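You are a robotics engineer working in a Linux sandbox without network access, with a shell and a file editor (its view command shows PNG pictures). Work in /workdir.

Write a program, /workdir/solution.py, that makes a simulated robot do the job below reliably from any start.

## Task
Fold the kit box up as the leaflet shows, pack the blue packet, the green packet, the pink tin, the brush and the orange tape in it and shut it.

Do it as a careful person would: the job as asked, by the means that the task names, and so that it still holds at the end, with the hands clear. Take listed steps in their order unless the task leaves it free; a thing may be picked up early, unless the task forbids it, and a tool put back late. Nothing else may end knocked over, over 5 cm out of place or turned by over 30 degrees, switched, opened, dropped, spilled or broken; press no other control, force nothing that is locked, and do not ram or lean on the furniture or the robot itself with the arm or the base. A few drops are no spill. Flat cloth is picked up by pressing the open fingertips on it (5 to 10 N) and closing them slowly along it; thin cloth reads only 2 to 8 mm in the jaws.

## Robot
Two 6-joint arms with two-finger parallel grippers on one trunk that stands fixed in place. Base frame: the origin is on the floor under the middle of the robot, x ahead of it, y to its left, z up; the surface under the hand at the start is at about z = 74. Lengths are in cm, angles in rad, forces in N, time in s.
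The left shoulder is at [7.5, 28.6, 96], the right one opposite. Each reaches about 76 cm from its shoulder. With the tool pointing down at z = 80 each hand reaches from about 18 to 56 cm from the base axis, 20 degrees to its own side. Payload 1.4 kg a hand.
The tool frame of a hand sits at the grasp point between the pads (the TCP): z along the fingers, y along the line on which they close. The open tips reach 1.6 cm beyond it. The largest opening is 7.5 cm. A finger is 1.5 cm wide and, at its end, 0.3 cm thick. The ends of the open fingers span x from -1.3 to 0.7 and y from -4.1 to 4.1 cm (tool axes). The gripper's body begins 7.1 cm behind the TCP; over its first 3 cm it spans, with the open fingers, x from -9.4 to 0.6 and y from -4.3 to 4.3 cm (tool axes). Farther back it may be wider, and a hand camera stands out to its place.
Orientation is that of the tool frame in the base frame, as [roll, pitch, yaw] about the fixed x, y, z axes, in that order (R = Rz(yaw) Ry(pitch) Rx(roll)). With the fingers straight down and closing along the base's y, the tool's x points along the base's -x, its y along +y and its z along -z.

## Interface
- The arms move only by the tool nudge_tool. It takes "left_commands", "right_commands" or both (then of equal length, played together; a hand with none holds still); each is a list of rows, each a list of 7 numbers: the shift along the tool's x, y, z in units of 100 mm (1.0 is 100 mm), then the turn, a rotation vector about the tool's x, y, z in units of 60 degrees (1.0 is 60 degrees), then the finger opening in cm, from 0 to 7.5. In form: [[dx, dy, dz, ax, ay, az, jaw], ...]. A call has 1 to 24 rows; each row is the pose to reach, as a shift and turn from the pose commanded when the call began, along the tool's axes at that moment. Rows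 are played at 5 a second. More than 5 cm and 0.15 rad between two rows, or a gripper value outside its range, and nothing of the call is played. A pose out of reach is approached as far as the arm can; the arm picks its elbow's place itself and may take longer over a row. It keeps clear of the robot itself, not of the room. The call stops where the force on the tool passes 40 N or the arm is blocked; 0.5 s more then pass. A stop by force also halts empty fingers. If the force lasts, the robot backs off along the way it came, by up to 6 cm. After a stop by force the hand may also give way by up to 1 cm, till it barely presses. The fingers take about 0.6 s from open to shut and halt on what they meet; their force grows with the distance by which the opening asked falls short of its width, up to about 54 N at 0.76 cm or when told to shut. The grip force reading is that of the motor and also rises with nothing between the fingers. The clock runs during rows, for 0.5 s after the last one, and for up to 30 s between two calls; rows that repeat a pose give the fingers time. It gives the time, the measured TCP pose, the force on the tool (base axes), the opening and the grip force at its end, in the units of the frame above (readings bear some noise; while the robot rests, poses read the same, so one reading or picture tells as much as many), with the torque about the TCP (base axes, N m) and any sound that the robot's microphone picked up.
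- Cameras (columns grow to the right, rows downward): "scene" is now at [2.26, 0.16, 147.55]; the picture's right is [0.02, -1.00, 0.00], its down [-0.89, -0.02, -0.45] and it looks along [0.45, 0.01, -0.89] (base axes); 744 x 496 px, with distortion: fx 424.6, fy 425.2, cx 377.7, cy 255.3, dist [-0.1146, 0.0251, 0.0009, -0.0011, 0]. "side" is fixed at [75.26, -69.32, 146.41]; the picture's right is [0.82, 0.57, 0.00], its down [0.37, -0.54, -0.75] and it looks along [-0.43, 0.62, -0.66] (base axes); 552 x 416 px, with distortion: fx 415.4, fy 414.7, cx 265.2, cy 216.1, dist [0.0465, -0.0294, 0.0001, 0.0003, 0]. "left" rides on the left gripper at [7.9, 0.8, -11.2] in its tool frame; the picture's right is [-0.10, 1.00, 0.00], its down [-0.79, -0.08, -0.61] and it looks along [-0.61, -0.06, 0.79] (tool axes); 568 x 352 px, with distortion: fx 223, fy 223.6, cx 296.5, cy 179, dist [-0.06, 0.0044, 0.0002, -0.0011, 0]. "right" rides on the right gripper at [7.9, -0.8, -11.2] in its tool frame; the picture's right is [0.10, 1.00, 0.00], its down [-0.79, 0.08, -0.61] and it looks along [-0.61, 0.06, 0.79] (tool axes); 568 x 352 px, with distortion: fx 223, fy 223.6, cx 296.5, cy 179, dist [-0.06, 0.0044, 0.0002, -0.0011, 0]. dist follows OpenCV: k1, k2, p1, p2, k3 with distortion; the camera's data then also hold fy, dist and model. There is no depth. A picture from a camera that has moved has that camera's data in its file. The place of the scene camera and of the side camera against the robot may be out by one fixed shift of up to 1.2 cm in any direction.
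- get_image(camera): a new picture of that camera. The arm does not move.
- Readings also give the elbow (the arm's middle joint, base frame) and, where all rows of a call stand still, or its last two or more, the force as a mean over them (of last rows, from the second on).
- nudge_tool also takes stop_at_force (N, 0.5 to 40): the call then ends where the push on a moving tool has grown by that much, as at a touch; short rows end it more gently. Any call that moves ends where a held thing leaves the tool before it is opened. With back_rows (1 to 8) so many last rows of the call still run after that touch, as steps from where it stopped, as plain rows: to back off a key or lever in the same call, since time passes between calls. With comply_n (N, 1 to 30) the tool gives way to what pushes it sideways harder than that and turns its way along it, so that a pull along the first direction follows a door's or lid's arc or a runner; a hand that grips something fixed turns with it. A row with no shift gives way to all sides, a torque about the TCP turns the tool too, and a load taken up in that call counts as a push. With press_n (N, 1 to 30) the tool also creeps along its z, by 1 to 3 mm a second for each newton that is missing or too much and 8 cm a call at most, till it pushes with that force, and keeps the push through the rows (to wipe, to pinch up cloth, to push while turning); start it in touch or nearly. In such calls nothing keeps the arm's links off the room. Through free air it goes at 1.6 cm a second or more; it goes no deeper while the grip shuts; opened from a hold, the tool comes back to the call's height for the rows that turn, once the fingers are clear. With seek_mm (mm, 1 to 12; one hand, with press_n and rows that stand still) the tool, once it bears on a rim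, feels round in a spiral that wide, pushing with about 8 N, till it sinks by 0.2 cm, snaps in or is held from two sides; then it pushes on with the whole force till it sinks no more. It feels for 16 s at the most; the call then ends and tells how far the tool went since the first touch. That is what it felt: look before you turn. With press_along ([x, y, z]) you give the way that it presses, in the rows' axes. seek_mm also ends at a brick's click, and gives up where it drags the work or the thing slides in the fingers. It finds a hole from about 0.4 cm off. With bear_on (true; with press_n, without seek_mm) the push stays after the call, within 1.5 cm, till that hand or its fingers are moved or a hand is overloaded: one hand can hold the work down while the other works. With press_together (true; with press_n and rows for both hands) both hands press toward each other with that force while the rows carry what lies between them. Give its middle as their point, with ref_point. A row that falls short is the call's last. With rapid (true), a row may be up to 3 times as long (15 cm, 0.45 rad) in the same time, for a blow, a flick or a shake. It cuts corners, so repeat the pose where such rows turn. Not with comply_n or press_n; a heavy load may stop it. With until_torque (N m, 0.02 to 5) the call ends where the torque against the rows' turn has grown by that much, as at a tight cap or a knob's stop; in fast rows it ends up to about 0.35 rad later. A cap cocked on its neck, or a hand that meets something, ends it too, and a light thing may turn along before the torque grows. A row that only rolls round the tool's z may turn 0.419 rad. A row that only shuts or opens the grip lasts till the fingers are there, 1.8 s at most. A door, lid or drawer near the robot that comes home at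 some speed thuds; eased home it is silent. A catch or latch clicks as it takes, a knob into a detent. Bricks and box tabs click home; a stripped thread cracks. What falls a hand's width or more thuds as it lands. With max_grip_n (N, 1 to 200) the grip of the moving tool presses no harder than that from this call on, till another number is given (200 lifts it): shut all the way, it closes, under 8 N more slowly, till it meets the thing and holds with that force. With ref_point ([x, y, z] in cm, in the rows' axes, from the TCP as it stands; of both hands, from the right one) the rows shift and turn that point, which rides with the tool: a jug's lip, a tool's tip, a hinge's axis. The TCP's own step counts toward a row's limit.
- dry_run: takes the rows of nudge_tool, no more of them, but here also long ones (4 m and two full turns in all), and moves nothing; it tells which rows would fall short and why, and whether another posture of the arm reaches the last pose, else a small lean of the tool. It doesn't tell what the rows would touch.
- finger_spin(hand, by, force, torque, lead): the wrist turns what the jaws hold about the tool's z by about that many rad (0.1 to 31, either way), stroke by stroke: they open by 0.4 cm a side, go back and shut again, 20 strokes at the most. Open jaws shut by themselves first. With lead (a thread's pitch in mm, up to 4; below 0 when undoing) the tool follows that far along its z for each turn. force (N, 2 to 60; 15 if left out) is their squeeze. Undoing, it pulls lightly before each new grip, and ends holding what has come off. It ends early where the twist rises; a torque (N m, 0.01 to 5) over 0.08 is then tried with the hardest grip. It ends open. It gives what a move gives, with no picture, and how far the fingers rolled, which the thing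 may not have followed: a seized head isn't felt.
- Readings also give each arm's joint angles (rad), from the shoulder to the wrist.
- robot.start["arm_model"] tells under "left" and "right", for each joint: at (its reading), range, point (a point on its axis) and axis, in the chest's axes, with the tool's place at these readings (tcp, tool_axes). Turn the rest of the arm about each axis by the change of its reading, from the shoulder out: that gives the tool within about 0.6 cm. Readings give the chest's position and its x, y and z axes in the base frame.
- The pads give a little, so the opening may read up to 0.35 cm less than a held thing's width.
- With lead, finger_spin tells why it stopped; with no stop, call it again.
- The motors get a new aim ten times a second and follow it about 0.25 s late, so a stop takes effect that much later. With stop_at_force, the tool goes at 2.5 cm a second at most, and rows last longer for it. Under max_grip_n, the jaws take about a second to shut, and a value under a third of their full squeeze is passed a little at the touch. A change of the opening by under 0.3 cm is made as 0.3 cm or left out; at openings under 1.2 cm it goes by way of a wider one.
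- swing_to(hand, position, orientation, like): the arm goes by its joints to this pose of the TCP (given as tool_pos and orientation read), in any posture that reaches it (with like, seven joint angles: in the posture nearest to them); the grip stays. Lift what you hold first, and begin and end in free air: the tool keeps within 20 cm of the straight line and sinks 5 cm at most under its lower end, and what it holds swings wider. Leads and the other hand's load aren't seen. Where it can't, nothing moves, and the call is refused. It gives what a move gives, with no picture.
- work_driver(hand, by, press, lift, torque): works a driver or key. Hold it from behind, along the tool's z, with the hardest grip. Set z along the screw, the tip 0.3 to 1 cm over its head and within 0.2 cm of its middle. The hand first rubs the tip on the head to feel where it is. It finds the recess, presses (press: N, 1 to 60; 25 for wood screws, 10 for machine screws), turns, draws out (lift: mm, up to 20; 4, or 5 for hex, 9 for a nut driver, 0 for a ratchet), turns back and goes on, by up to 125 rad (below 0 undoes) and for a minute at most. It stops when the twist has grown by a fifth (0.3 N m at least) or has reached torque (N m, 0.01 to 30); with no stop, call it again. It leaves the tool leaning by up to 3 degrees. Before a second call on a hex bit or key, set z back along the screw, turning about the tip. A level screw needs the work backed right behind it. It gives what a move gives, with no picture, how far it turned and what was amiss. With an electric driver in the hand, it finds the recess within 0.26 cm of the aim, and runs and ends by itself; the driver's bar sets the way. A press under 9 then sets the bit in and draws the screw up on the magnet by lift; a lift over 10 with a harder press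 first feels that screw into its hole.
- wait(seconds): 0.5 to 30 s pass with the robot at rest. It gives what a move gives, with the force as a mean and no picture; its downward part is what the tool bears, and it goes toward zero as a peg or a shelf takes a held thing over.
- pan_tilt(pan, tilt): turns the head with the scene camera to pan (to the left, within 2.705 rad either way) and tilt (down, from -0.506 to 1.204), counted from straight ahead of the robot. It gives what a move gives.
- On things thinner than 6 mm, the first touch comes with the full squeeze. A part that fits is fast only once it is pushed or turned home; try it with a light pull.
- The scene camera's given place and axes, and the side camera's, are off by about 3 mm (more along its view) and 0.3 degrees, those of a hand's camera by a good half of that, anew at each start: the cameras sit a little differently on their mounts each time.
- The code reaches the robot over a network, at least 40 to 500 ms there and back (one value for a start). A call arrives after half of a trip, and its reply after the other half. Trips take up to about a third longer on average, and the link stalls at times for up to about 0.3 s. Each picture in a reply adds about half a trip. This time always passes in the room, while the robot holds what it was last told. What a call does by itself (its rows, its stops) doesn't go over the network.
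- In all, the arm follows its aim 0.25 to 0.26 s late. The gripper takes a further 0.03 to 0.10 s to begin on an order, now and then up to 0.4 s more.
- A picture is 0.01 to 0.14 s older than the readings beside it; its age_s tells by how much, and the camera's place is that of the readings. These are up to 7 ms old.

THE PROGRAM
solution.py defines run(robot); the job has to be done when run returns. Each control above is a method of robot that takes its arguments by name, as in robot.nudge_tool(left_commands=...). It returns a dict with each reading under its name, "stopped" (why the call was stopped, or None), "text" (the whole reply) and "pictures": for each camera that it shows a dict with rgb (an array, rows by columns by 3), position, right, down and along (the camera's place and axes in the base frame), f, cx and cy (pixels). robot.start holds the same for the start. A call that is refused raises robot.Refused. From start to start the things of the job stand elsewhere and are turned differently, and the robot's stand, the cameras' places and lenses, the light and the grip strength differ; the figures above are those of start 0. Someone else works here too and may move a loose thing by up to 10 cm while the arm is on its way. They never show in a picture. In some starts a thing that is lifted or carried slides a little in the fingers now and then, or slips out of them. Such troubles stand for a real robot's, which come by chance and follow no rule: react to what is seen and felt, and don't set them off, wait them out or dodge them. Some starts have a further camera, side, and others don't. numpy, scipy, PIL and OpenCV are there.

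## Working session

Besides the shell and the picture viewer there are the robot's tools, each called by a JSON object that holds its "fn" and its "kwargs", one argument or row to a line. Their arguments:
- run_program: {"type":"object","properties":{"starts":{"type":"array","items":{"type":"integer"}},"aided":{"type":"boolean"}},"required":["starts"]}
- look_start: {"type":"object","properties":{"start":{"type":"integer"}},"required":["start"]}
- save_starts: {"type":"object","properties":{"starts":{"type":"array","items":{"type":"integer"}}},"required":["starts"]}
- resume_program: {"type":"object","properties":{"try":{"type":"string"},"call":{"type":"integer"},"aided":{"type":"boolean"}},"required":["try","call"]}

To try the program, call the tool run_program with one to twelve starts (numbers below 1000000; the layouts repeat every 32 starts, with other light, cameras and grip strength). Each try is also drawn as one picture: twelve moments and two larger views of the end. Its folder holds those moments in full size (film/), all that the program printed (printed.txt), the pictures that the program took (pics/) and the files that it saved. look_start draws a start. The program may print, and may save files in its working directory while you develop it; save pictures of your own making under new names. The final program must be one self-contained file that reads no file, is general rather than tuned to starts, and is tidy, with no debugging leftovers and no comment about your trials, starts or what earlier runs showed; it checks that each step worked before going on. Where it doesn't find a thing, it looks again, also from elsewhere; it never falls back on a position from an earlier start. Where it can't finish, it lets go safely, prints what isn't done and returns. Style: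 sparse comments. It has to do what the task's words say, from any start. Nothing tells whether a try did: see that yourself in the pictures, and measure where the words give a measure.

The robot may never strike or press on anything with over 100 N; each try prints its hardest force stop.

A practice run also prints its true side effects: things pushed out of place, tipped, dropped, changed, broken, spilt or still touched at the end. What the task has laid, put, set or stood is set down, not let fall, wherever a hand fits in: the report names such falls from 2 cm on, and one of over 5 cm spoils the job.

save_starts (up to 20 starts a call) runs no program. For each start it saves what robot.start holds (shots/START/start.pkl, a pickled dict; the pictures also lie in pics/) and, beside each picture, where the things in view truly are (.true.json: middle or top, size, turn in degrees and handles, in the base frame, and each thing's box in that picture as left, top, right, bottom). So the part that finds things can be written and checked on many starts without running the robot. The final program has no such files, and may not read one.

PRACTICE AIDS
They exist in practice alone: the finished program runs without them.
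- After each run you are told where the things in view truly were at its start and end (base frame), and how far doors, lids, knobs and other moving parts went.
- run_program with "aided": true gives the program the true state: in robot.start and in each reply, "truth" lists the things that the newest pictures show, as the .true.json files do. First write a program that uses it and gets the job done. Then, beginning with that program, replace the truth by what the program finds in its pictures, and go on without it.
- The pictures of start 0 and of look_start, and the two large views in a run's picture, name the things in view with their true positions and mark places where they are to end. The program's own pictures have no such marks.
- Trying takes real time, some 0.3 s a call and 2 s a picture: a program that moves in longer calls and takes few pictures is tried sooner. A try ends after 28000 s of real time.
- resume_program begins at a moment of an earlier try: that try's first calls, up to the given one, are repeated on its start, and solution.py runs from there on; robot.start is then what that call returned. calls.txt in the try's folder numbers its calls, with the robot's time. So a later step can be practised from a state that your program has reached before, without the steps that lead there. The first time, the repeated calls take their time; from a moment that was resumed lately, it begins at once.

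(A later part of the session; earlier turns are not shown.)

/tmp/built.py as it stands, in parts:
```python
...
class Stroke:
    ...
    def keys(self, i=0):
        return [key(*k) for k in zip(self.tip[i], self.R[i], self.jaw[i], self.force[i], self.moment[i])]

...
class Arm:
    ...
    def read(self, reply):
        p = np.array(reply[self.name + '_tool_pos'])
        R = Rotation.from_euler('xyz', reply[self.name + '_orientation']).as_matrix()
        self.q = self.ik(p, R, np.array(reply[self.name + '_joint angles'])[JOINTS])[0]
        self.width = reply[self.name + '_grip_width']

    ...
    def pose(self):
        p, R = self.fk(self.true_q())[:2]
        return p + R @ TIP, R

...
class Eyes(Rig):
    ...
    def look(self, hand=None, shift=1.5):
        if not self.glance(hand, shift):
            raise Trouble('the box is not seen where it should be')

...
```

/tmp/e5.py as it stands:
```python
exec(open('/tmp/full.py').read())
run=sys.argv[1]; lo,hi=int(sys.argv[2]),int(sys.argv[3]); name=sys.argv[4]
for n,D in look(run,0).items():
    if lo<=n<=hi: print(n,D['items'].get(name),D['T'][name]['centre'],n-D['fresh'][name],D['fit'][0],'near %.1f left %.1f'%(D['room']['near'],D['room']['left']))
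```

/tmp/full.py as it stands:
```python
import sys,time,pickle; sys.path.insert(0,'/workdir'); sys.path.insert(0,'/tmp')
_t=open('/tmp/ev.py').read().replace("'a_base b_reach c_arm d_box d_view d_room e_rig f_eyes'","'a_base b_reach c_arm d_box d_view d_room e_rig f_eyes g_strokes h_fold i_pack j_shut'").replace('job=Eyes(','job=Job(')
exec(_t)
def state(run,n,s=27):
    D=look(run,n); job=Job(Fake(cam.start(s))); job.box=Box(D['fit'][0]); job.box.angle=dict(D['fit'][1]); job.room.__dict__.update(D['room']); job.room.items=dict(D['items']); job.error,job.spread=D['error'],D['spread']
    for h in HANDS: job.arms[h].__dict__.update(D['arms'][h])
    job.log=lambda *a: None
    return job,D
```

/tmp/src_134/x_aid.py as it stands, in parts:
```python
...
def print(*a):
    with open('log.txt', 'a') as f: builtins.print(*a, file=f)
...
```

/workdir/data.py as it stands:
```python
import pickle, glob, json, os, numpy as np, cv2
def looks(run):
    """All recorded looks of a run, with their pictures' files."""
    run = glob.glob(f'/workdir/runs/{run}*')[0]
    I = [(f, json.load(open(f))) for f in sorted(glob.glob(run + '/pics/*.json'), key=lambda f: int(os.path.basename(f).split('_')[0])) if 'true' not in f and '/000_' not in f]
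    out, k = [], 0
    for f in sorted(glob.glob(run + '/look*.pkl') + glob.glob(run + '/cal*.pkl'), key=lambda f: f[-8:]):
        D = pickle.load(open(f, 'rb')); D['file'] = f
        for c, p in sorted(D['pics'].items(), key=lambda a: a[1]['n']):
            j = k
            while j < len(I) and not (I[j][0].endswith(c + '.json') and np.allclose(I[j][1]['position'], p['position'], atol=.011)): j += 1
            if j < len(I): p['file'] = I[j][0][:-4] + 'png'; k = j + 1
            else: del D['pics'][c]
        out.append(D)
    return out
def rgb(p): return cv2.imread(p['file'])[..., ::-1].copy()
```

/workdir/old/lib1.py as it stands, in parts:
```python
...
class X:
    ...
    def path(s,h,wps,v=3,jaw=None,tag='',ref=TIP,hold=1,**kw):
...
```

```bash
cd /workdir; cat src/f_eyes.py src/j_shut.py src/z_run.py
```

```text
# ---------------------------------------------------------------- watching the box

MOUNT = np.r_[[.13] * 3, [.17 * DEG] * 3]
UNKNOWN = np.r_[[DEG] * 6, [.6] * 3, [.3 * DEG] * 3, [2 * DEG] * 6, MOUNT, [2 * DEG] * 6, MOUNT]
UNSTEADY = np.r_[vec(.1, .1, .1, .3, .3, .3) * DEG, MOUNT / 6]
GROUPS = [['side+'], ['side-'], ['front', 'top', 'inner'], ['back', 'lid'], ['wing+'], ['wing-'], ['flap']] + [[n] for n in NAMES if 'ear' in n]
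FIXED, WIDE = .1, 35.                                    # degrees of doubt about a crease that cannot move, or after a mishap


def limits(name):
    return -50 if 'ear' in name else -10 if name in ('back', 'lid') else -2, 94 if name == 'back' else 114


class Eyes(Rig):
    """Keeps the box's pose and angles, and the errors of the cameras and joints, fitted to the pictures."""

    def __init__(self, robot):
        super().__init__(robot)
        self.tally = {camera: np.zeros((160, 160)) for camera in CAMERAS}
        self.error, self.spread = np.zeros(36), np.diag(UNKNOWN ** 2)
        self.doubt, self.unsure, self.pressed = dict.fromkeys(PANELS, FIXED), set(), set()

    def view(self, camera, reply=None):
        reply = reply or self.robot.get_image(camera=camera)
        picture, self.clicked = reply['pictures'][camera], self.clicked or 'click' in reply.get('text', '')
        return View(camera, picture, self.arms, self.tally[camera], self.error.reshape(3, 12)[CAMERAS.index(camera)])

    def expect(self, name, angle, doubt=15.):
        self.box.angle[name], self.doubt[name] = angle, doubt
        self.unsure.discard(name)

    def probes(self, view):
        """Points that should look like card (1) or not (-1), on the panels whose angles are sure."""
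        sure = ~KIN[[self.doubt[name] > (3 if name in ('back', 'lid') else 8) for name in NAMES]].any(0)
        outline = Outline(view, self.box.pose, self.box.angles(), np.flatnonzero(sure[OWNER])[::2])
        point, normal, free = outline.point[0], outline.normal[0], outline.free[0]
        points = [point[~free][::2]] + [point[free] + k * normal[free] for k in (-.3, -1.2, .3, 1.2)]
        return np.vstack(points), np.repeat((.6, 1, 1, -1, -1), [len(p) for p in points])

    def locate(self, views, shift):
        """Search for the box's pose within about so many cm; gives how well the best one fits."""
        probes = [(view, self.box.local(points), signs) for view in views for points, signs in [self.probes(view)]]
        spread, old = shift * vec(1, 1, .04), self.box.pose

        def score(poses):
            return sum(view.likeness(placed(points, poses), 0) @ signs for view, points, signs in probes) - dot(*[(poses - old) / spread] * 2)

        crowd = old + spread * self.random.normal(size=(int(150 * shift), 3))
        self.box.pose, best = search(score, np.vstack([old, crowd]), spread * .8 / shift ** .5, self.random)
        return best

    def align(self, view):
        """A first guess of the errors of a hand that is not calibrated yet."""
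        (points, signs), own = self.probes(view), np.repeat(CAMERAS, 12) == view.camera
        root = np.linalg.cholesky(self.spread[own][:, own])

        def score(draws):
            twist = draws @ (view.twists @ root).T
            return view.likeness((points - view.C - twist[:, None, :3]) @ rotv(twist[:, 3:]) + view.C, 0) @ signs - dot(draws, draws) / 2

        return own * np.tile(root @ search(score, self.random.normal(size=(600, 12)), .5, self.random, 8)[0], 3)

    def scan(self, views, group, expected):
        """Try other angles for a group of creases; gives how far that changed them."""
        index, doubt = [NAMES.index(name) for name in group], np.array([self.doubt[name] for name in group])
        old, chosen = self.box.angles(), np.flatnonzero(KIN[index[0]][OWNER])[::2]
        low, high = np.array([limits(name) for name in group]).T

        def score(values):
            angles = np.repeat(old, len(values), 0)
            angles[:, index] = values
            far = dot(*[(values - expected[index]) / np.maximum(doubt, 4)] * 2)
            return (sum(Outline(view, self.box.pose, angles, chosen).support(2 if view.arm else 1) for view in views)
                    - 4 * np.log(1 + far / 2) - 99 * ((values < low) | (values > high)).any(1))

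        if len(group) == 1:
            crowd, rounds = np.arange(low[0], high[0], 3.)[:, None], 1
        else:
            draws = self.random.normal(size=(300 if doubt.max() > 5 else 60, len(group)))
            draws[::2] *= 2.5
            crowd, rounds = np.clip(expected[index] + np.clip(doubt, 3, 20) * draws, low, high), 3
            if doubt.min() >= WIDE:
                crowd = np.vstack([crowd, self.random.uniform(low, high, (900, len(group)))])
        best = search(score, np.vstack([old[0, index], crowd]), 3., self.random, rounds)[0]
        self.box.angle.update(zip(group, best))
        return abs(best - old[0, index]).max()

    def refine(self, views, angles, guess):
        """Fit everything to the edges; also gives the share of the box's contour that is seen where it should be."""
        n, noise = len(NAMES), np.zeros(12 * len(views))
        x, mean = np.r_[self.box.pose, guess, self.box.angles()[0], noise], np.r_[self.box.pose, self.error, angles, noise]
        doubt = np.maximum(list(self.doubt.values()), np.minimum(abs(self.box.angles()[0] - angles), 10))
        known = np.diag(np.r_[.7, .7, .03, UNKNOWN, doubt, np.tile(UNSTEADY, len(views))] ** -2.)
        known[3:39, 3:39] = np.linalg.inv(self.spread)
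        for reach in (5, 4, 3, 2):
            angles, rows = x[None, 39:39 + n], []
            R, t = (a[0] for a in stacked_frames(x[:3], angles))
            axes, creases = turned(R, [p.axis for p in PANELS.values()]), turned(R, [p.crease for p in PANELS.values()]) + t
            for k, view in enumerate(views):
                lasting, passing = 3 + 12 * CAMERAS.index(view.camera) + np.arange(12), 39 + n + 12 * k + np.arange(12)
                view.place(x[lasting] + x[passing])
                outline = Outline(view, x[:3], angles)
                (offset, clarity), point, normal = outline.offsets(reach + 2 * bool(view.arm)), outline.point[0], outline.normal[0]
                J, contour = np.zeros((len(point), len(x))), outline.free[0] & ~HINGED
                J[:, :3] = np.c_[normal[:, :2], cross(point - vec(*x[:2], 0), normal)[:, 2]]
                J[:, lasting] = J[:, passing] = -np.c_[normal, cross(point - view.C, normal)] @ view.twists
                J[:, 40:39 + n] = (dot(cross(axes, point[:, None] - creases), normal[:, None]) * KIN.T[OWNER])[:, 1:] * DEG
                sigma = np.hypot(outline.scale[0], np.where(contour, .06, .13))
                rows.append((J / sigma[:, None], offset / sigma, clarity, contour))
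            J, offset, clarity, contour = (np.concatenate(a) for a in zip(*rows))
            step = np.zeros(len(x))
            for width in np.maximum(reach / vec(1.5, 2.5, 3.5), 1.2):
                weight = .4 * np.clip(clarity, 0, 1.5) * (clarity > .15) / (1 + ((offset - J @ step) / width) ** 2) ** 2
                total = known + J.T @ (J * weight[:, None])
                step = np.linalg.solve(total, J.T @ (weight * offset) - known @ (x - mean))
            x = x + step
        seen = contour & (abs(clarity) > .3)
        return x, np.linalg.inv(total), ((clarity > .3) & (abs(offset - J @ step) < 2))[seen].sum() / (seen.sum() + 5)

    def fit(self, views, shift, learn=False):
        """Update the box, and if wanted the errors, from pictures; gives whether they agree with the result."""
        pose, angles, guess = self.box.pose, self.box.angles()[0], self.error
        self.locate(views[:1] if learn else views, shift)
        for view in views[1:] if learn else ():
            guess = guess + self.align(view)
        free = [name for name in NAMES if self.doubt[name] > FIXED]
        for again in range(3):
            groups = [[name for name in group if name in free] for group in GROUPS]
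            change = max([self.scan(views, group, angles) for group in groups if group], default=0)
            if again and change < 7:
                break
            x, spread, share = self.refine(views, angles, guess)
            self.box.pose = x[:3]
            self.box.angle.update({name: x[39 + NAMES.index(name)] for name in free})
        self.log('share', None, share)
        if share < .6:
            self.box.pose, self.box.angle = pose, dict(zip(NAMES, angles))
            return False
        for name in free:
            i = 39 + NAMES.index(name)
            self.box.angle[name], self.doubt[name] = np.clip(x[i], *limits(name)), spread[i, i] ** .5 + FIXED
        if learn:
            self.error, self.spread = x[3:39], spread[3:39, 3:39]
            for arm, error in zip(self.arms.values(), self.error.reshape(3, 12)[1:, :6]):
                arm.way, arm.offset = arm.way + error - arm.offset, error
        return True

    def glance(self, hand=None, shift=1.5, learn=False):
        """Look with the head and a hand; gives whether the box was made out."""
        self.doubt = {name: WIDE if name in self.unsure else np.hypot(doubt, 1.5 * (doubt > FIXED)) for name, doubt in self.doubt.items()}
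        self.views = [self.view(camera) for camera in ('scene', hand) if camera]
        if not (self.fit(self.views, shift, learn) or self.fit(self.views, 7, learn)):
            return False
        self.room.items.update(self.room.spot(self.views[0], self.box, self.random))
        return True

    def look(self, hand=None, shift=1.5):
        if not self.glance(hand, shift):
            raise Trouble('the box is not seen where it should be')

    def viewpoint(self, arm, target, tilt=.3, roll=0.):
        """Take a hand to about the target, its camera looking outward from there."""
        shoulder = vec(6, 30 * arm.side, target[2])
        out, (back, up, share) = unit(target - shoulder), grid((0, 3, 6, 10, 15), (0, 3, 7), (1, .5))
        R = rotv(cross(out, EZ) * tilt) @ spin(EZ, roll * share * arm.side) @ frame(-EZ, -out)
        stroke = Stroke([key(target - along(back, out) + along(up, EZ), R, 3.)], (back + up) / 4 - share)
        self.begin(self.choose(stroke, self.obstacles(), hands=[arm.name]))

    def stand_back(self):
        for arm in sorted(self.arms.values(), key=lambda arm: -arm.planned()[0][2]):
            self.park(arm)

    def review(self):
        """Look from wherever it takes to make out the box again."""
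        self.stand_back()
        if self.glance(shift=6):
            return
        self.doubt = {name: WIDE if doubt > FIXED else doubt for name, doubt in self.doubt.items()}
        for arm in self.arms.values():
            self.viewpoint(arm, vec(self.box.pose[0] - 6, self.box.pose[1] + 10 * arm.side, TABLE + 18))
            if self.glance(arm.name, 4):
                return

    def find_blank(self):
        self.room.survey(self.view('scene', self.robot.start), self.random)
        self.stand_back()
        for pan, tilt in ((0, 1.07), (0, .9), (.3, 1.07), (-.3, 1.07)):
            self.robot.pan_tilt(pan=pan, tilt=tilt)
            view, guesses = self.view('scene'), []
            for x, y, yaw in zip(*grid([43], (-12, 12), (0, np.pi))):
                self.box = Box((x, y, yaw))
                guesses.append((self.locate([view], 9), tuple(self.box.pose)))
            self.box = Box(max(guesses)[1])
            if self.room.survey(view, self.random) and self.glance(learn=True):
                return
        raise Trouble('the blank and the leaflet are not found')

    def calibrate(self):
        """Both hands look at the flat blank from several sides, which shows the errors of their joints."""
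        for arm in self.arms.values():
            good = 0
            for x, y, z, tilt, roll in ((-4, 16, 16, .2, 0), (-6, 13, 12, .3, 1.1), (6, 14, 14, .6, -.9), (-8, 18, 10, 0, -.5),
                                        (-10, -3, 12, .3, .6), (-2, 3, 11, .5, -.4), (-8, 8, 18, .1, .3), (0, 10, 15, .3, -.2)):
                if good < 6:
                    try:
                        self.viewpoint(arm, self.box.world(8 * EY) + vec(x, y * arm.side, z), tilt, roll)
                        good += self.glance(arm.name, learn=True)
                    except self.troubles:
                        self.withdraw(arm)
            if good < 3:
                raise Trouble(f'the {arm.name} camera does not make out the blank')

# ---------------------------------------------------------------- shutting

class Job(Packer):
    """Raises the lid and shuts it, its flap tucked in behind the front wall."""

    def slope(self):
        return self.box.angle['back'] + self.box.angle['lid']

    def lift_lid(self, clasp, hand):
        plan = self.plan(lift_stroke(self.box), family('back'), clasp.arm.balls(), [hand])
        plan, keys = self.bring(plan, lambda: lift_stroke(self.box))
        self.move(plan.arm, keys[:2])
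        if self.grip(plan.arm, 0, 10, hold=4) < .08:
            raise Trouble('missed the wing')
        self.move(plan.arm, keys[2:8])
        self.move(plan.arm, keys[8:], max_grip_n=200)
        self.expect('back', self.box.angle['back'] + 9, 9)
        self.expect('lid', self.box.angle['lid'] + 4, 6)
        self.look(hand)
        self.log('lifted', plan)

    def raise_lid(self):
        lid, wall, ajar = family('back'), family('front') + EARS[2:], Box(self.box.pose)
        ajar.angle.update(back=max(15., self.box.angle['back']), lid=self.box.angle['lid'])
        self.suit(lift_stroke(self.box), push_stroke(ajar), clasp_stroke())
        push, clasp = self.partners(lambda: push_stroke(ajar), lid, clasp_stroke, wall, True)
        clasp, holding = self.approach(clasp_stroke, wall, clasp, push.balls()[:1], [clasp.hand])
        self.move(clasp.arm, holding[:2])
        if self.grip(clasp.arm, 0, 14, hold=4) < .08:
            raise Trouble('missed the front wall')
        self.move(clasp.arm, holding[2:4])
        for attempt in range(3):
            if lid_end(self.box)[2] < 3.5:
                self.lift_lid(clasp, push.hand)
        if lid_end(self.box)[2] < 3:
            raise Trouble('the lid lies flat')
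        push, keys = self.bring(self.plan(push_stroke(self.box), lid, clasp.balls(), [push.hand], True), lambda: push_stroke(self.box))
        holding = self.again(clasp, clasp_stroke())
        self.move(push.arm, keys[:3])
        self.move(push.arm, keys[3:9])
        self.move(clasp.arm, holding[2:3])
        self.move(clasp.arm, [key(holding[2][0] + .6 * placement(self.box.pose)[0][:, 1], holding[2][1], 2.1), holding[8]], step=1.)
        self.move(push.arm, keys[9:10])
        self.move(clasp.arm, holding[10:])
        self.move(push.arm, keys[10:11])
        self.room.items = {}
        self.expect('back', 89, 2)
        self.expect('lid', 57, 6)
        self.look(clasp.hand)
        self.log('over', push)
        if self.slope() < 130:
            raise Trouble('the lid has fallen back')
        self.cap(clasp.arm, push.arm, keys[11:])

    def cap(self, arm, other, away=()):
        start, flap, v = self.slope() - 88, self.box.angle['flap'], placement(self.box.pose)[0][:, 1]

        def make():
            return cap_stroke(start, flap)

        there = other.balls()
        cap = self.choose(make().moved(*placement(self.box.pose)), None, [there] * 3 + [there + 99] * 9, [arm.name], True)
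        self.last = cap
        self.travel(arm, cap.keys[0])
        self.move(arm, cap.keys[1:3], step=1.)
        if away:
            self.move(other, away)
        prop = self.plan(prop_stroke(), NAMES, cap.balls(), [other.name])
        self.travel(other, prop.keys[0])
        self.expect('lid', max(start + 2, 64), 3)
        self.glance(other.name)
        self.log('took', cap)
        propping = self.again(prop, prop_stroke())
        self.move(other, propping[:4], step=1.)
        self.box.pose[:2] += (self.box.local(other.pose()[0])[1] - 9.7) * v[:2]
        keys, bias = self.again(cap, make()), np.zeros(3)
        for i in range(3, 8):
            bias = self.settle(arm, keys[i], bias, vec(3, 3, 1))
            self.log('cap', prop, i, bias, self.box.local(arm.pose()[0])[1:], self.box.local(keys[i][0])[1:])
        self.move(arm, keys[8:11], step=1.)
        self.move(arm, keys[11:])
        self.move(other, propping[4:])
        self.expect('back', 87, 4)
        self.expect('lid', 92, 15)
        self.expect('flap', 85, 20)
        self.review()
        self.log('shut', None)

    def shut(self, enough=172):
        def step():
            self.release()
            if self.slope() < 130:
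                if self.failures:
                    self.press_home()
                return self.raise_lid()
            cap = cap_stroke(self.slope() - 88, self.box.angle['flap'])
            self.suit(cap, prop_stroke())
            plan = self.plan(cap)
            self.park(self.arms[OTHER[plan.hand]], plan.balls())
            self.cap(plan.arm, self.arms[OTHER[plan.hand]])
        self.persist('shutting the lid', lambda: self.slope() > enough, step, 6, ['back', 'lid', 'flap'])

    def leave(self):
        for again in range(3):
            try:
                for arm in self.arms.values():
                    self.withdraw(arm)
                return self.stand_back()
            except self.troubles as trouble:
                print(f'standing back: {trouble}')

    def finish(self):
        self.shut()
        self.attempt('pressing the tabs home', self.press_home)
        self.doubt.update(back=WIDE, lid=WIDE)
        self.attempt('looking the box over', self.review)
        self.shut(170)


def run(robot):
    job = Job(robot)
    steps = {'finding the blank': job.find_blank, 'checking the hands against the cameras': job.calibrate,
             'standing the sides up': job.fold_sides, 'turning the ears in': job.fold_ears,
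             'rolling the front wall over': job.fold_front, "folding the lid's wings and flap": job.fold_lid,
             'packing': job.pack_all, 'shutting the lid': job.finish}
    try:
        for what, step in list(steps.items()):
            step()
            del steps[what]
        print('The box is folded, packed and shut.')
    except Exception as trouble:
        print(f'Stopped: {trouble}. Not done: {"; ".join(steps)}.')
    finally:
        job.leave()
```

```bash
cd /workdir; sed -n 595,604p runs/137_start95/calls.txt | cut -c1-400; python3 /tmp/e5.py 137_start95 0 610 'orange tape' | tail -12; ls runs/137_start95/pics | sed -n 1,400p | tail -n +150 | head -80 | tr '\n' ' '; cat /tmp/mt.py
```

```text
595 1191.1 s get_image
596 1191.3 s get_image
597 1195.8 s nudge_tool
598 1195.9 s get_image
599 1196.1 s get_image
600 1198.9 s nudge_tool
601 1205.1 s nudge_tool
602 1206.1 s nudge_tool
603 1207.5 s nudge_tool
604 1209.7 s nudge_tool
553 [30.23 36.98  2.49] [29.5, 37.0, 74.9] 0 [43.53 -4.5   0.13] near 30.5 left 69.8
560 [30.31 37.    0.29] [29.5, 37.0, 74.9] 0 [43.54 -4.46  0.13] near 30.5 left 69.8
565 [30.31 36.99 -1.03] [29.5, 37.0, 74.9] 0 [43.54 -4.46  0.13] near 30.5 left 69.8
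568 [30.28 36.96 -1.54] [29.5, 37.0, 74.9] 0 [43.52 -4.53  0.13] near 30.5 left 69.8
575 [30.31 36.97 -2.86] [29.5, 37.0, 74.9] 0 [43.54 -4.47  0.13] near 30.5 left 69.8
580 [30.3  36.98  4.74] [29.5, 37.0, 74.9] 0 [43.53 -4.46  0.13] near 30.5 left 69.8
584 [30.12 37.    1.57] [29.5, 37.0, 74.9] 0 [43.46 -4.44  0.13] near 30.5 left 69.8
591 [30.12 37.    1.57] [29.5, 37.0, 74.9] 0 [43.5  -4.51  0.13] near 30.5 left 69.8
596 [30.12 37.    1.57] [29.5, 37.0, 74.9] 0 [43.51 -4.5   0.13] near 30.5 left 69.8
599 [30.23 36.98 -1.96] [29.5, 37.0, 74.9] 0 [43.51 -4.41  0.13] near 30.5 left 69.8
607 None [2.9, 56.0, 2.3] 0 [43.53 -4.51  0.13] near 30.5 left 69.8
608 None [2.9, 56.0, 2.3] 0 [43.53 -4.51  0.13] near 30.5 left 69.8
1065_scene.png 1066_right.json 1066_right.png 1069_scene.json 1069_scene.png 106_left.json 106_left.png 1070_left.json 1070_left.png 1073_scene.json 1073_scene.png 1074_right.json 1074_right.png 1077_scene.json 1077_scene.png 1078_left.json 1078_left.png 1081_scene.json 1081_scene.png 1082_right.json 1082_right.png 1085_scene.json 1085_scene.png 1086_left.json 1086_left.png 1089_scene.json 1089_scene.png 1090_right.json 1090_right.png 1095_scene.json 1095_scene.png 1096_scene.json 1096_scene.png 1098_scene.json 1098_scene.png 1099_left.json 1099_left.png 1102_scene.json 1102_scene.png 1103_right.json 1103_right.png 1106_scene.json 1106_scene.png 1107_left.json 1107_left.png 1110_scene.json 1110_scene.png 1111_right.json 1111_right.png 1114_scene.json 1114_scene.png 1115_left.json 1115_left.png 1118_scene.json 1118_scene.png 1119_right.json 1119_right.png 1122_scene.json 1122_scene.png 1123_left.json 1123_left.png 1126_scene.json 1126_scene.png 1127_right.json 1127_right.png 1129_scene.json 1129_scene.png 1130_scene.json 1130_scene.png 1132_scene.json 1132_scene.png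 1133_left.json 1133_left.png 1136_scene.json 1136_scene.png 1137_right.json 1137_right.png 113_scene.json 113_scene.png 1140_scene.json import sys,glob,cv2,numpy as np,pickle
sys.path.insert(0,'/tmp'); sys.path.insert(0,'/workdir')
import data
run,out=sys.argv[1:3]; ims=[]
L={int(D['file'][-8:-4]):D for D in data.looks(run)}
for a in sys.argv[3:]:
    cam,n=a.split(':'); n=int(n); k=min(L,key=lambda k:abs(k-n)); P=L[k]['pics']
    c='scene' if cam=='s' else [c for c in P if c!='scene'][0]
    im=np.ascontiguousarray(data.rgb(P[c])[...,::-1]); im=cv2.resize(im,(744,496)); cv2.putText(im,f'{c} {k}',(5,15),0,.5,(0,0,255),1); ims.append(im)
while len(ims)%2: ims.append(ims[0]*0)
cv2.imwrite(f'/workdir/v/{out}.png',np.vstack([np.hstack(ims[i:i+2]) for i in range(0,len(ims),2)]))
```

```bash
cd /workdir; cat src/e_rig.py src/c_arm.py
```

```text
# ---------------------------------------------------------------- moving

def badness(margins):
    return np.exp(-margins.clip(-20)).sum(1) + 25 * (margins.min(1) < 0)


class Plan:
    """The alternative of a stroke that a hand is to play."""

    def __init__(self, arm, stroke, i, score, margin):
        self.arm, self.hand, self.stroke = arm, arm.name, stroke.only([i])
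        self.keys, self.index, self.score, self.margin = stroke.keys(i), stroke.index[i], score, margin

    def balls(self):
        return self.stroke.balls(self.arm.side)[0]


class Rig:
    """Both arms: playing waypoints, choosing among strokes and travelling clear of things."""

    def __init__(self, robot):
        self.robot, self.troubles = robot, (Trouble, robot.Refused, ValueError, LookupError)
        self.arms = {hand: Arm(hand, robot.start) for hand in HANDS}
        self.room, self.box = Room(), None
        self.random = np.random.default_rng(0)
        self.clicked, self.last, self.failures, self.cramped = False, None, [], False

    def note(self, reply):
        for arm in self.arms.values():
            arm.read(reply)
        self.clicked |= 'click' in reply['text']
        return reply

    def play(self, arm, aims, jaws, hold=1, may_slip=0, **options):
        rows = []
        for aim, last, jaw in zip(aims, [arm.cmd] + aims, jaws):
            (p0, R0), (p1, R1) = arm.fk(last)[:2], arm.fk(aim)[:2]
            n = int(max(norm(p1 - p0) / 4.5, norm(logr(R0.T @ R1)) / .135)) + 1
            rows += [(last + (aim - last) * i / n, float(np.clip(jaw, 0, 7.5))) for i in range(1, n + 1)]
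        rows += rows[-1:] * hold
        for i in range(0, len(rows), 24):
            (p0, R0), commands = arm.aim, []
            for arm.cmd, arm.jaw in rows[i:i + 24]:
                p, R = arm.aim = arm.fk(arm.cmd)[:2]
                commands.append([*(R0.T @ (p - p0) / 10), *(logr(R0.T @ R) / (60 * DEG)), arm.jaw])
            reply = self.note(self.robot.nudge_tool(**{arm.name + '_commands': commands}, **options))
            slip = re.search(r'row (\d+).*left the tool', reply['stopped'] or '')
            if slip and may_slip:
                other, rest = self.arms[OTHER[arm.name]], rows[min(i + int(slip[1]), len(rows) - 1):]
                holding = other.cmd
                for each in self.arms.values():
                    each.cmd, each.aim = each.q, each.fk(each.q)[:2]
                self.play(other, [holding], [other.jaw], 0, may_slip - 1)
                return self.play(arm, *map(list, zip(*rest)), 0, may_slip - 1, **options)
            if reply['stopped']:
                for each in self.arms.values():
                    each.lose_track(each.q)
                raise Trouble(f"the {arm.name} arm {reply['stopped']}")
            short = re.search(r'out of reach[^:]*: row (\d+)', reply['text'])
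            if short:
                arm.lose_track(rows[i + int(short[1]) - 1][0])
                raise Trouble(f'the {arm.name} arm fell short')

    def move(self, arm, keys, step=2., **options):
        """Go through waypoints in straight lines."""
        theta, (p0, R0), push0, jaw0 = arm.way, arm.planned(), arm.force, arm.jaw
        track, jaws = [], []
        for p, R, jaw, force, moment in keys:
            push, turn = np.r_[force, moment], logr(R0.T @ R)
            n = int(max(norm(p - p0) / step, norm(turn) / min(.11, step * .06), norm(force - push0[:3]) / 4)) + 1
            for t in np.arange(1, n + 1) / n:
                Rt = R0 @ rotv(turn * t)
                theta = arm.ik(p0 + (p - p0) * t - Rt @ TIP, Rt, theta)[0]
                track.append((theta, push0 + (push - push0) * t))
                jaws.append(jaw0 + (jaw - jaw0) * t if jaw > 0 else 0.)
            p0, R0, push0, jaw0 = p, R, push, jaw
        self.play(arm, arm.commands(track), jaws, **options)

    def settle(self, arm, waypoint, bias, limit):
        """Go to a waypoint against an unknown load; gives how far beyond it the arm had to aim."""
        for again in range(4):
            self.move(arm, [key(waypoint[0] + bias, *waypoint[1:])], step=1.)
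            better = np.clip(bias + waypoint[0] - arm.pose()[0], -limit, limit)
            if norm(better - bias) < .25:
                break
            bias = better
        return bias

    def touch(self, arm, tip, R, jaw):
        """Feel for the table and lift just clear of it; gives how much higher than expected it was met."""
        for level in (.4, 0, -.4, -.8, -1.2):
            self.move(arm, [key(tip + level * EZ, R, jaw)], step=.25)
            met = arm.pose()[0]
            if met[2] > tip[2] + level + .3 or arm.felt()[2] < -7:
                break
        self.move(arm, [key(met + .35 * EZ, R, jaw)])
        return met[2] - tip[2]

    def grip(self, arm, jaw, force=200, hold=2, may_slip=0):
        self.play(arm, [arm.cmd], [jaw], hold, may_slip, max_grip_n=force)
        return arm.width

    def obstacles(self, skip=()):
        points = [self.box.world(self.box.raised(skip))] if self.box else []
        return np.vstack(points + [self.room.loose(skip)])

    def shunned(self, hand, stroke):
        """What it costs each alternative to resemble one that has failed."""
        return sum(4 * np.exp(-norm(stroke.tip[:, 0] - f.keys[0][0]) / 4 - norm(norm(stroke.R[:, 0] - f.keys[0][1])) / .4)
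                   for f in self.failures if f.hand == hand)

    def choose(self, stroke, points=None, others=None, hands=HANDS, paired=False):
        """The best alternative of a stroke, by its margins to the arm's limits and to things."""
        best = None
        for hand in hands:
            arm, s = self.arms[hand], stroke
            tip, R, twist = strained(s.tip, s.R, s.force)
            q, spare = posture(arm.side, s.tip, s.R)[:2]
            jump = abs(np.diff(q, axis=1)).max((1, 2), initial=0)
            M = np.c_[np.minimum(spare, posture(arm.side, tip, R)[1]).min(1) - 1, (.22 - twist.max(1)) * 40, (1.3 - jump) * 6,
                      2 * floor_gap(s.tip, s.R, s.jaw).min(1), self.room.footing(s.tip, s.R, s.jaw, s.force)]
            cost = s.cost + self.shunned(hand, s)
            rank = badness(M) + cost
            order = np.argsort(rank)
            for first in range(0, len(order), 250):
                keep = order[first:first + 250]
                if best and rank[keep[0]] > min(best.score, 30):
                    break
                part = s.only(keep)
                balls = part.balls(arm.side)
                planned = balls[:, :s.tip.shape[1]]
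                margins = [M[keep], 2 * plate_gap(balls).min(1) - .4, self.room.gap(planned).min(1),
                           planned[..., len(BALLS):, 2].min((1, 2)) - TABLE - 5]
                if points is not None:
                    margins.append(2 * hand_gap(part.tip, part.R, part.jaw, points).min(1))
                if paired:
                    margins.append(np.min([arm_gap(balls[:, k], other) for k, other in enumerate(others[:s.tip.shape[1]])], 0) - 2.5)
                elif others is not None:
                    margins.append(arm_gap(balls, others).min(1) - 3)
                margins = np.column_stack(margins)
                score = badness(margins) + cost[keep]
                i = score.argmin()
                if best is None or score[i] < best.score:
                    best = Plan(arm, part, i, score[i], margins[i].min())
        return best

    def clearances(self, arm, q, jaw, points, carried):
        tip, R = tip_pose(arm.side, q)
        forearm = posture(arm.side, tip, R)[2]
        balls = covering(tip, R, jaw, forearm)
        low = np.minimum(floor_gap(tip, R, jaw), tip[..., 2] - abs(R[..., 2, 1]) * jaw / 2 - TABLE)
        gaps = [plate_gap(balls) + 1, self.room.gap(balls), arm_gap(balls, self.arms[OTHER[arm.name]].balls()) - 2,
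                low - 1 - carried, hand_gap(tip - carried * EZ, R, jaw, points), hand_gap(tip, R, jaw, points),
                np.maximum(norm(forearm[..., :2] - vec(2, 0)) - 12, 10 - forearm[..., 0]).min(-1)]
        return np.stack(gaps, -1)

    def travel(self, arm, goal, carried=0., speed=.13):
        """Go by the joints to a waypoint, round whatever is in the way."""
        if abs(arm.q - arm.cmd).max() > .08:
            self.regain(arm)
        tip, R, jaw = goal[:3]
        start, end = arm.way, arm.ik(tip - R @ TIP, R, posture(arm.side, tip, R)[0])[0]
        wide, points = max(jaw, arm.width), self.obstacles()
        ends = self.clearances(arm, np.array([start, end]), wide, points, carried)

        def samples(route):
            legs = [np.linspace(a, b, int(abs(b - a).max() / speed) + 2)[1:] for a, b in zip(route, route[1:])]
            return np.vstack(legs)

        def lifted(q, by):
            return q - by * vec(0, 1, 0, -.5, 0, 0)

        best = None
        for attempt in range(120):
            if attempt < 4:
                by = .12 * attempt
                route = [start, lifted(start, by), lifted(end, by), end] if by else [start, end]
            else:
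                noise = self.random.normal(size=(2, 6)) * vec(.2, .2, .2, .3, .3, .3) * min(2., attempt / 30)
                share = self.random.uniform(0, .4, 2)
                vias = np.array([start + (end - start) * share[0], end + (start - end) * share[1]])
                route = [start, *np.clip(lifted(vias, self.random.uniform(0, .45)) + noise, LOW + .1, HIGH - .1), end]
            q = samples(route)
            need = np.minimum.reduce([np.full((len(q), 1), 2.) + 0 * ends[0]] +
                                     [e - .2 + 3 * abs(q - at).max(1)[:, None] for e, at in zip(ends, (start, end))])
            slack = (self.clearances(arm, q, wide, points, carried) - need).min()
            if best is None or slack > best[0]:
                best = slack, q
            if slack > 0:
                break
        if best[0] < -1.2:
            raise Cramped(f'no free way for the {arm.name} arm')
        self.play(arm, arm.commands([(q, np.zeros(6)) for q in best[1]]), [jaw] * len(best[1]))

    def park(self, arm, others=None):
        """Draw an arm back, clear of where the other one is and is going."""
        turn, reach = grid((-10, 5, 20, 35, 50), (21, 26))
        out = along(np.cos(turn * DEG), EX) + along(arm.side * np.sin(turn * DEG), EY)
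        stroke = Stroke([key(vec(6, 30 * arm.side, 97) + along(reach, out), frame(.2 * out - EZ, -out), arm.jaw)],
                        cost=abs(turn - 35) / 50 + reach / 100)
        there = self.arms[OTHER[arm.name]].balls()
        plan = self.choose(stroke, others=there if others is None else np.vstack([there, others]), hands=[arm.name])
        if norm(arm.planned()[0] - plan.keys[0][0]) > 1:
            self.travel(arm, plan.keys[0])

    def begin(self, plan):
        self.park(self.arms[OTHER[plan.hand]], plan.balls())
        self.last = plan
        self.travel(plan.arm, plan.keys[0])

    def regain(self, arm):
        """Command the pose where the arm is, so that the commanded pose is known again."""
        q, (p, R) = arm.q.copy(), arm.fk(arm.q)[:2]
        self.note(self.robot.swing_to(hand=arm.name, position=list(p), like=list(np.insert(q, 2, 0)),
                                      orientation=list(Rotation.from_matrix(R).as_euler('xyz'))))
        arm.lose_track(q)
        arm.lost = False

    def withdraw(self, arm):
        """Let go, back away from the work and take up the thread after a stop."""
        for attempt in range(3):
            try:
                tip, R = arm.pose()
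                jaw = 7.5 if arm.width > .5 else 3.
                if tip[2] < TABLE + 20 and attempt < 2:
                    self.move(arm, [key(tip, R, arm.jaw)])
                    self.grip(arm, jaw)
                    back, up, inward = grid((0, 2, 4.5), (0, 3, 6), (0, 3, 6))
                    away = tip - along(back, R[:, 2])
                    end = away + along(up, EZ) + along(inward, unit((vec(6, 30 * arm.side, 0) - tip) * vec(1, 1, 0)))
                    stroke = Stroke([key(away, R, jaw), key(end, R, jaw)], cost=9 - back - .7 * up + .2 * inward)
                    self.move(arm, self.choose(stroke, others=self.arms[OTHER[arm.name]].balls(), hands=[arm.name]).keys)
                if arm.lost:
                    self.regain(arm)
                return
            except self.troubles:
                continue


# ---------------------------------------------------------------- arms

JOINTS = [0, 1, 3, 4, 5, 6]
STIFF = vec(80, 80, 80, 10, 10, 10)                      # N m / rad
DRAG, LOAD_DRAG = vec(.42, .42, .36, .11, .115, .115), 0.15
FLEX = vec(.04, .04, .03, .42, .35, .35) * DEG           # rad / N m, beyond the encoders
PLAY = vec(.16, .07, .02, .03, .08, .06) * DEG
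BLOCKED = .165                                           # rad; a big joint that lags more counts as blocked


class Arm:
    """Kinematics of one arm and a model of its soft joints."""

    def __init__(self, name, start):
        m, chest = start['arm_model'][name], np.array(start['chest position'])
        self.name, self.side = name, 1 if name == 'left' else -1
        self.q0 = np.array(m['at'])[JOINTS]
        self.lo, self.hi = np.array(m['range'])[JOINTS].T
        self.points = np.array(m['point'])[JOINTS] + chest
        self.axes = np.array([unit(m['axis'][j]) for j in JOINTS])
        self.gens = [(skew(a), skew(a) @ skew(a)) for a in self.axes]
        self.p0 = np.array(m['tcp']) + chest
        self.R0 = Rotation.from_matrix(np.array(m['tool_axes']).T).as_matrix()
        self.offset = np.zeros(6)
        self.read(start)
        self.cmd = self.q.copy()
        self.aim = self.fk(self.q)[:2]
        self.jaw = self.width
        self.rub = np.zeros(6)
        self.force = np.zeros(6)
        self.goal = None
        self.way = self.q.copy()
        self.lost = False

    def fk(self, q):
        R, t = np.eye(3), np.zeros(3)
        P, A = np.empty((6, 3)), np.empty((6, 3))
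        d = q - self.q0
        s, c = np.sin(d), 1 - np.cos(d)
        for i, (K, KK) in enumerate(self.gens):
            P[i], A[i] = R @ self.points[i] + t, R @ self.axes[i]
            R = R + R @ (s[i] * K + c[i] * KK)
            t = P[i] - R @ self.points[i]
        return R @ self.p0 + t, R @ self.R0, P, A

    def ik(self, p, R, q, steps=40):
        """Joint angles for a TCP pose, and what is left of the error in cm."""
        q = np.array(q, float)
        for _ in range(steps):
            pc, Rc, P, A = self.fk(q)
            e = np.concatenate([p - pc, 20 * logr(R @ Rc.T)])
            if e @ e < 1e-5:
                break
            J = np.vstack([cross(A, pc - P).T, 20 * A.T])
            d = np.linalg.solve(J.T @ J + np.eye(6) * min(4., .05 + e @ e), J.T @ e)
            new = np.clip(q + d * min(1., .5 / max(abs(d).max(), 1e-9)), self.lo, self.hi)
            if abs(new - q).max() < 1e-5:
                break
            q = new
        return q, float(np.sqrt(e @ e))

    def read(self, reply):
        p = np.array(reply[self.name + '_tool_pos'])
        R = Rotation.from_euler('xyz', reply[self.name + '_orientation']).as_matrix()
        self.q = self.ik(p, R, np.array(reply[self.name + '_joint angles'])[JOINTS])[0]
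        self.width = reply[self.name + '_grip_width']

    def planned(self):
        p, R = self.fk(self.way)[:2]
        return p + R @ TIP, R

    def balls(self):
        poses = self.planned(), (self.aim[0] + self.aim[1] @ TIP, self.aim[1])
        return np.array([covering(tip, R, self.jaw, posture(self.side, tip, R)[2]) for tip, R in poses])

    def lose_track(self, cmd):
        self.cmd, self.aim, self.goal = cmd, self.fk(cmd)[:2], None
        self.force = np.zeros(6)
        self.way, self.lost = self.true_q(), True

    def torques(self, q, force):
        """Joint torques of the arm's weight and of a push by the tool."""
        p, R, P, A = self.fk(q)
        mass = vec(0, 1.2, 1., .45, .35, .6) * 9.8
        at = np.array([P[0], (P[1] + P[2]) / 2, (P[2] + P[3]) / 2, P[4], P[5], p + R @ vec(-4, 0, -8)])
        moment = np.cumsum((mass[:, None] * at)[::-1], 0)[::-1] - np.cumsum(mass[::-1])[::-1, None] * P
        weight = (cross(moment, -EZ) * A).sum(1) / 100
        return weight, (cross(A, p + R @ TIP - P) @ force[:3] + A @ force[3:]) / 100

    def hidden(self, q, force, rub):
        """True joint angles minus read ones."""
        weight, push = self.torques(q, force)
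        return self.offset + FLEX * (weight - push) - PLAY * rub

    def true_q(self):
        return self.q + self.hidden(self.q, self.force, self.rub)

    def pose(self):
        p, R = self.fk(self.true_q())[:2]
        return p + R @ TIP, R

    def lag(self):
        """Joint torques that the motors exert beyond the arm's weight."""
        return (self.cmd - self.q) * STIFF

    def felt(self):
        """The push of the tool, as the joints' deflection shows it."""
        p, R, P, A = self.fk(self.q)
        weight, push = self.torques(self.q, self.force)
        drag = DRAG + LOAD_DRAG * abs(push - weight)
        J = cross(A, p + R @ TIP - P) / 100 / drag[:, None]
        return np.linalg.lstsq(J, self.lag() / drag - self.rub, rcond=None)[0]

    def commands(self, track):
        """Motor aims for a list of (true joint angles, push): deflection and friction are added in."""
        out, last, rub = [], self.q if self.goal is None else self.goal, self.rub
        for theta, force in track:
            weight, push = self.torques(theta, force)
            for again in range(2):
                push = push / max(1., ((abs(push) + DRAG + LOAD_DRAG * abs(push - weight)) / STIFF)[:3].max() / BLOCKED)
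            q = theta - self.offset - FLEX * (weight - push)
            rub = np.clip(rub + (q - last) / (0.12 * DEG), -1, 1)
            last = q
            drag = DRAG + LOAD_DRAG * abs(push - weight)
            out.append(np.clip(q + PLAY * rub + (push + rub * drag) / STIFF, self.lo + .004, self.hi - .004))
        self.rub, self.goal, self.force, self.way = rub, last, np.array(track[-1][1], float), track[-1][0]
        return out
```

```bash
cd /workdir; python3 /tmp/mt.py 137_start95 a s:599 h:599 s:607; python3 - <<'E'
import sys; sys.path.append('/tmp')
exec(open('/tmp/full.py').read())
D=look('137_start95',599); job,D=state('137_start95',599)
print(D.keys())
for a in job.arms.values(): print(a.name,a.pose()[0].round(1),a.pose()[1].round(2))
print(job.room.items, job.room.near)
print(D['truth'] if 'truth' in D else '')
E
grep -n -i "table" runs/137_start95/*.txt | head -5 | cut -c1-300
```

```text
dict_keys(['arms', 'prior', 'doubt', 'shift', 'learn', 'error', 'spread', 'room', 'pics', 'T', 'fresh', 'fit', 'items', 'file'])
left [29.6 37.6 82.3] [[-0.46  0.87  0.2 ]
 [ 0.79  0.5  -0.35]
 [-0.4   0.   -0.91]]
right [ 22.8 -41.9  96.9] [[-0.8   0.58  0.15]
 [ 0.57  0.82 -0.11]
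 [-0.18 -0.   -0.98]]
{'blue packet': array([37.78, -1.75, -4.55]), 'green packet': array([48.03,  0.12,  1.69]), 'pink tin': array([46.75, -7.14, -5.13]), 'brush': array([43.26, -0.61,  1.7 ]), 'orange tape': array([30.23, 36.98, -1.96])} 30.5
```

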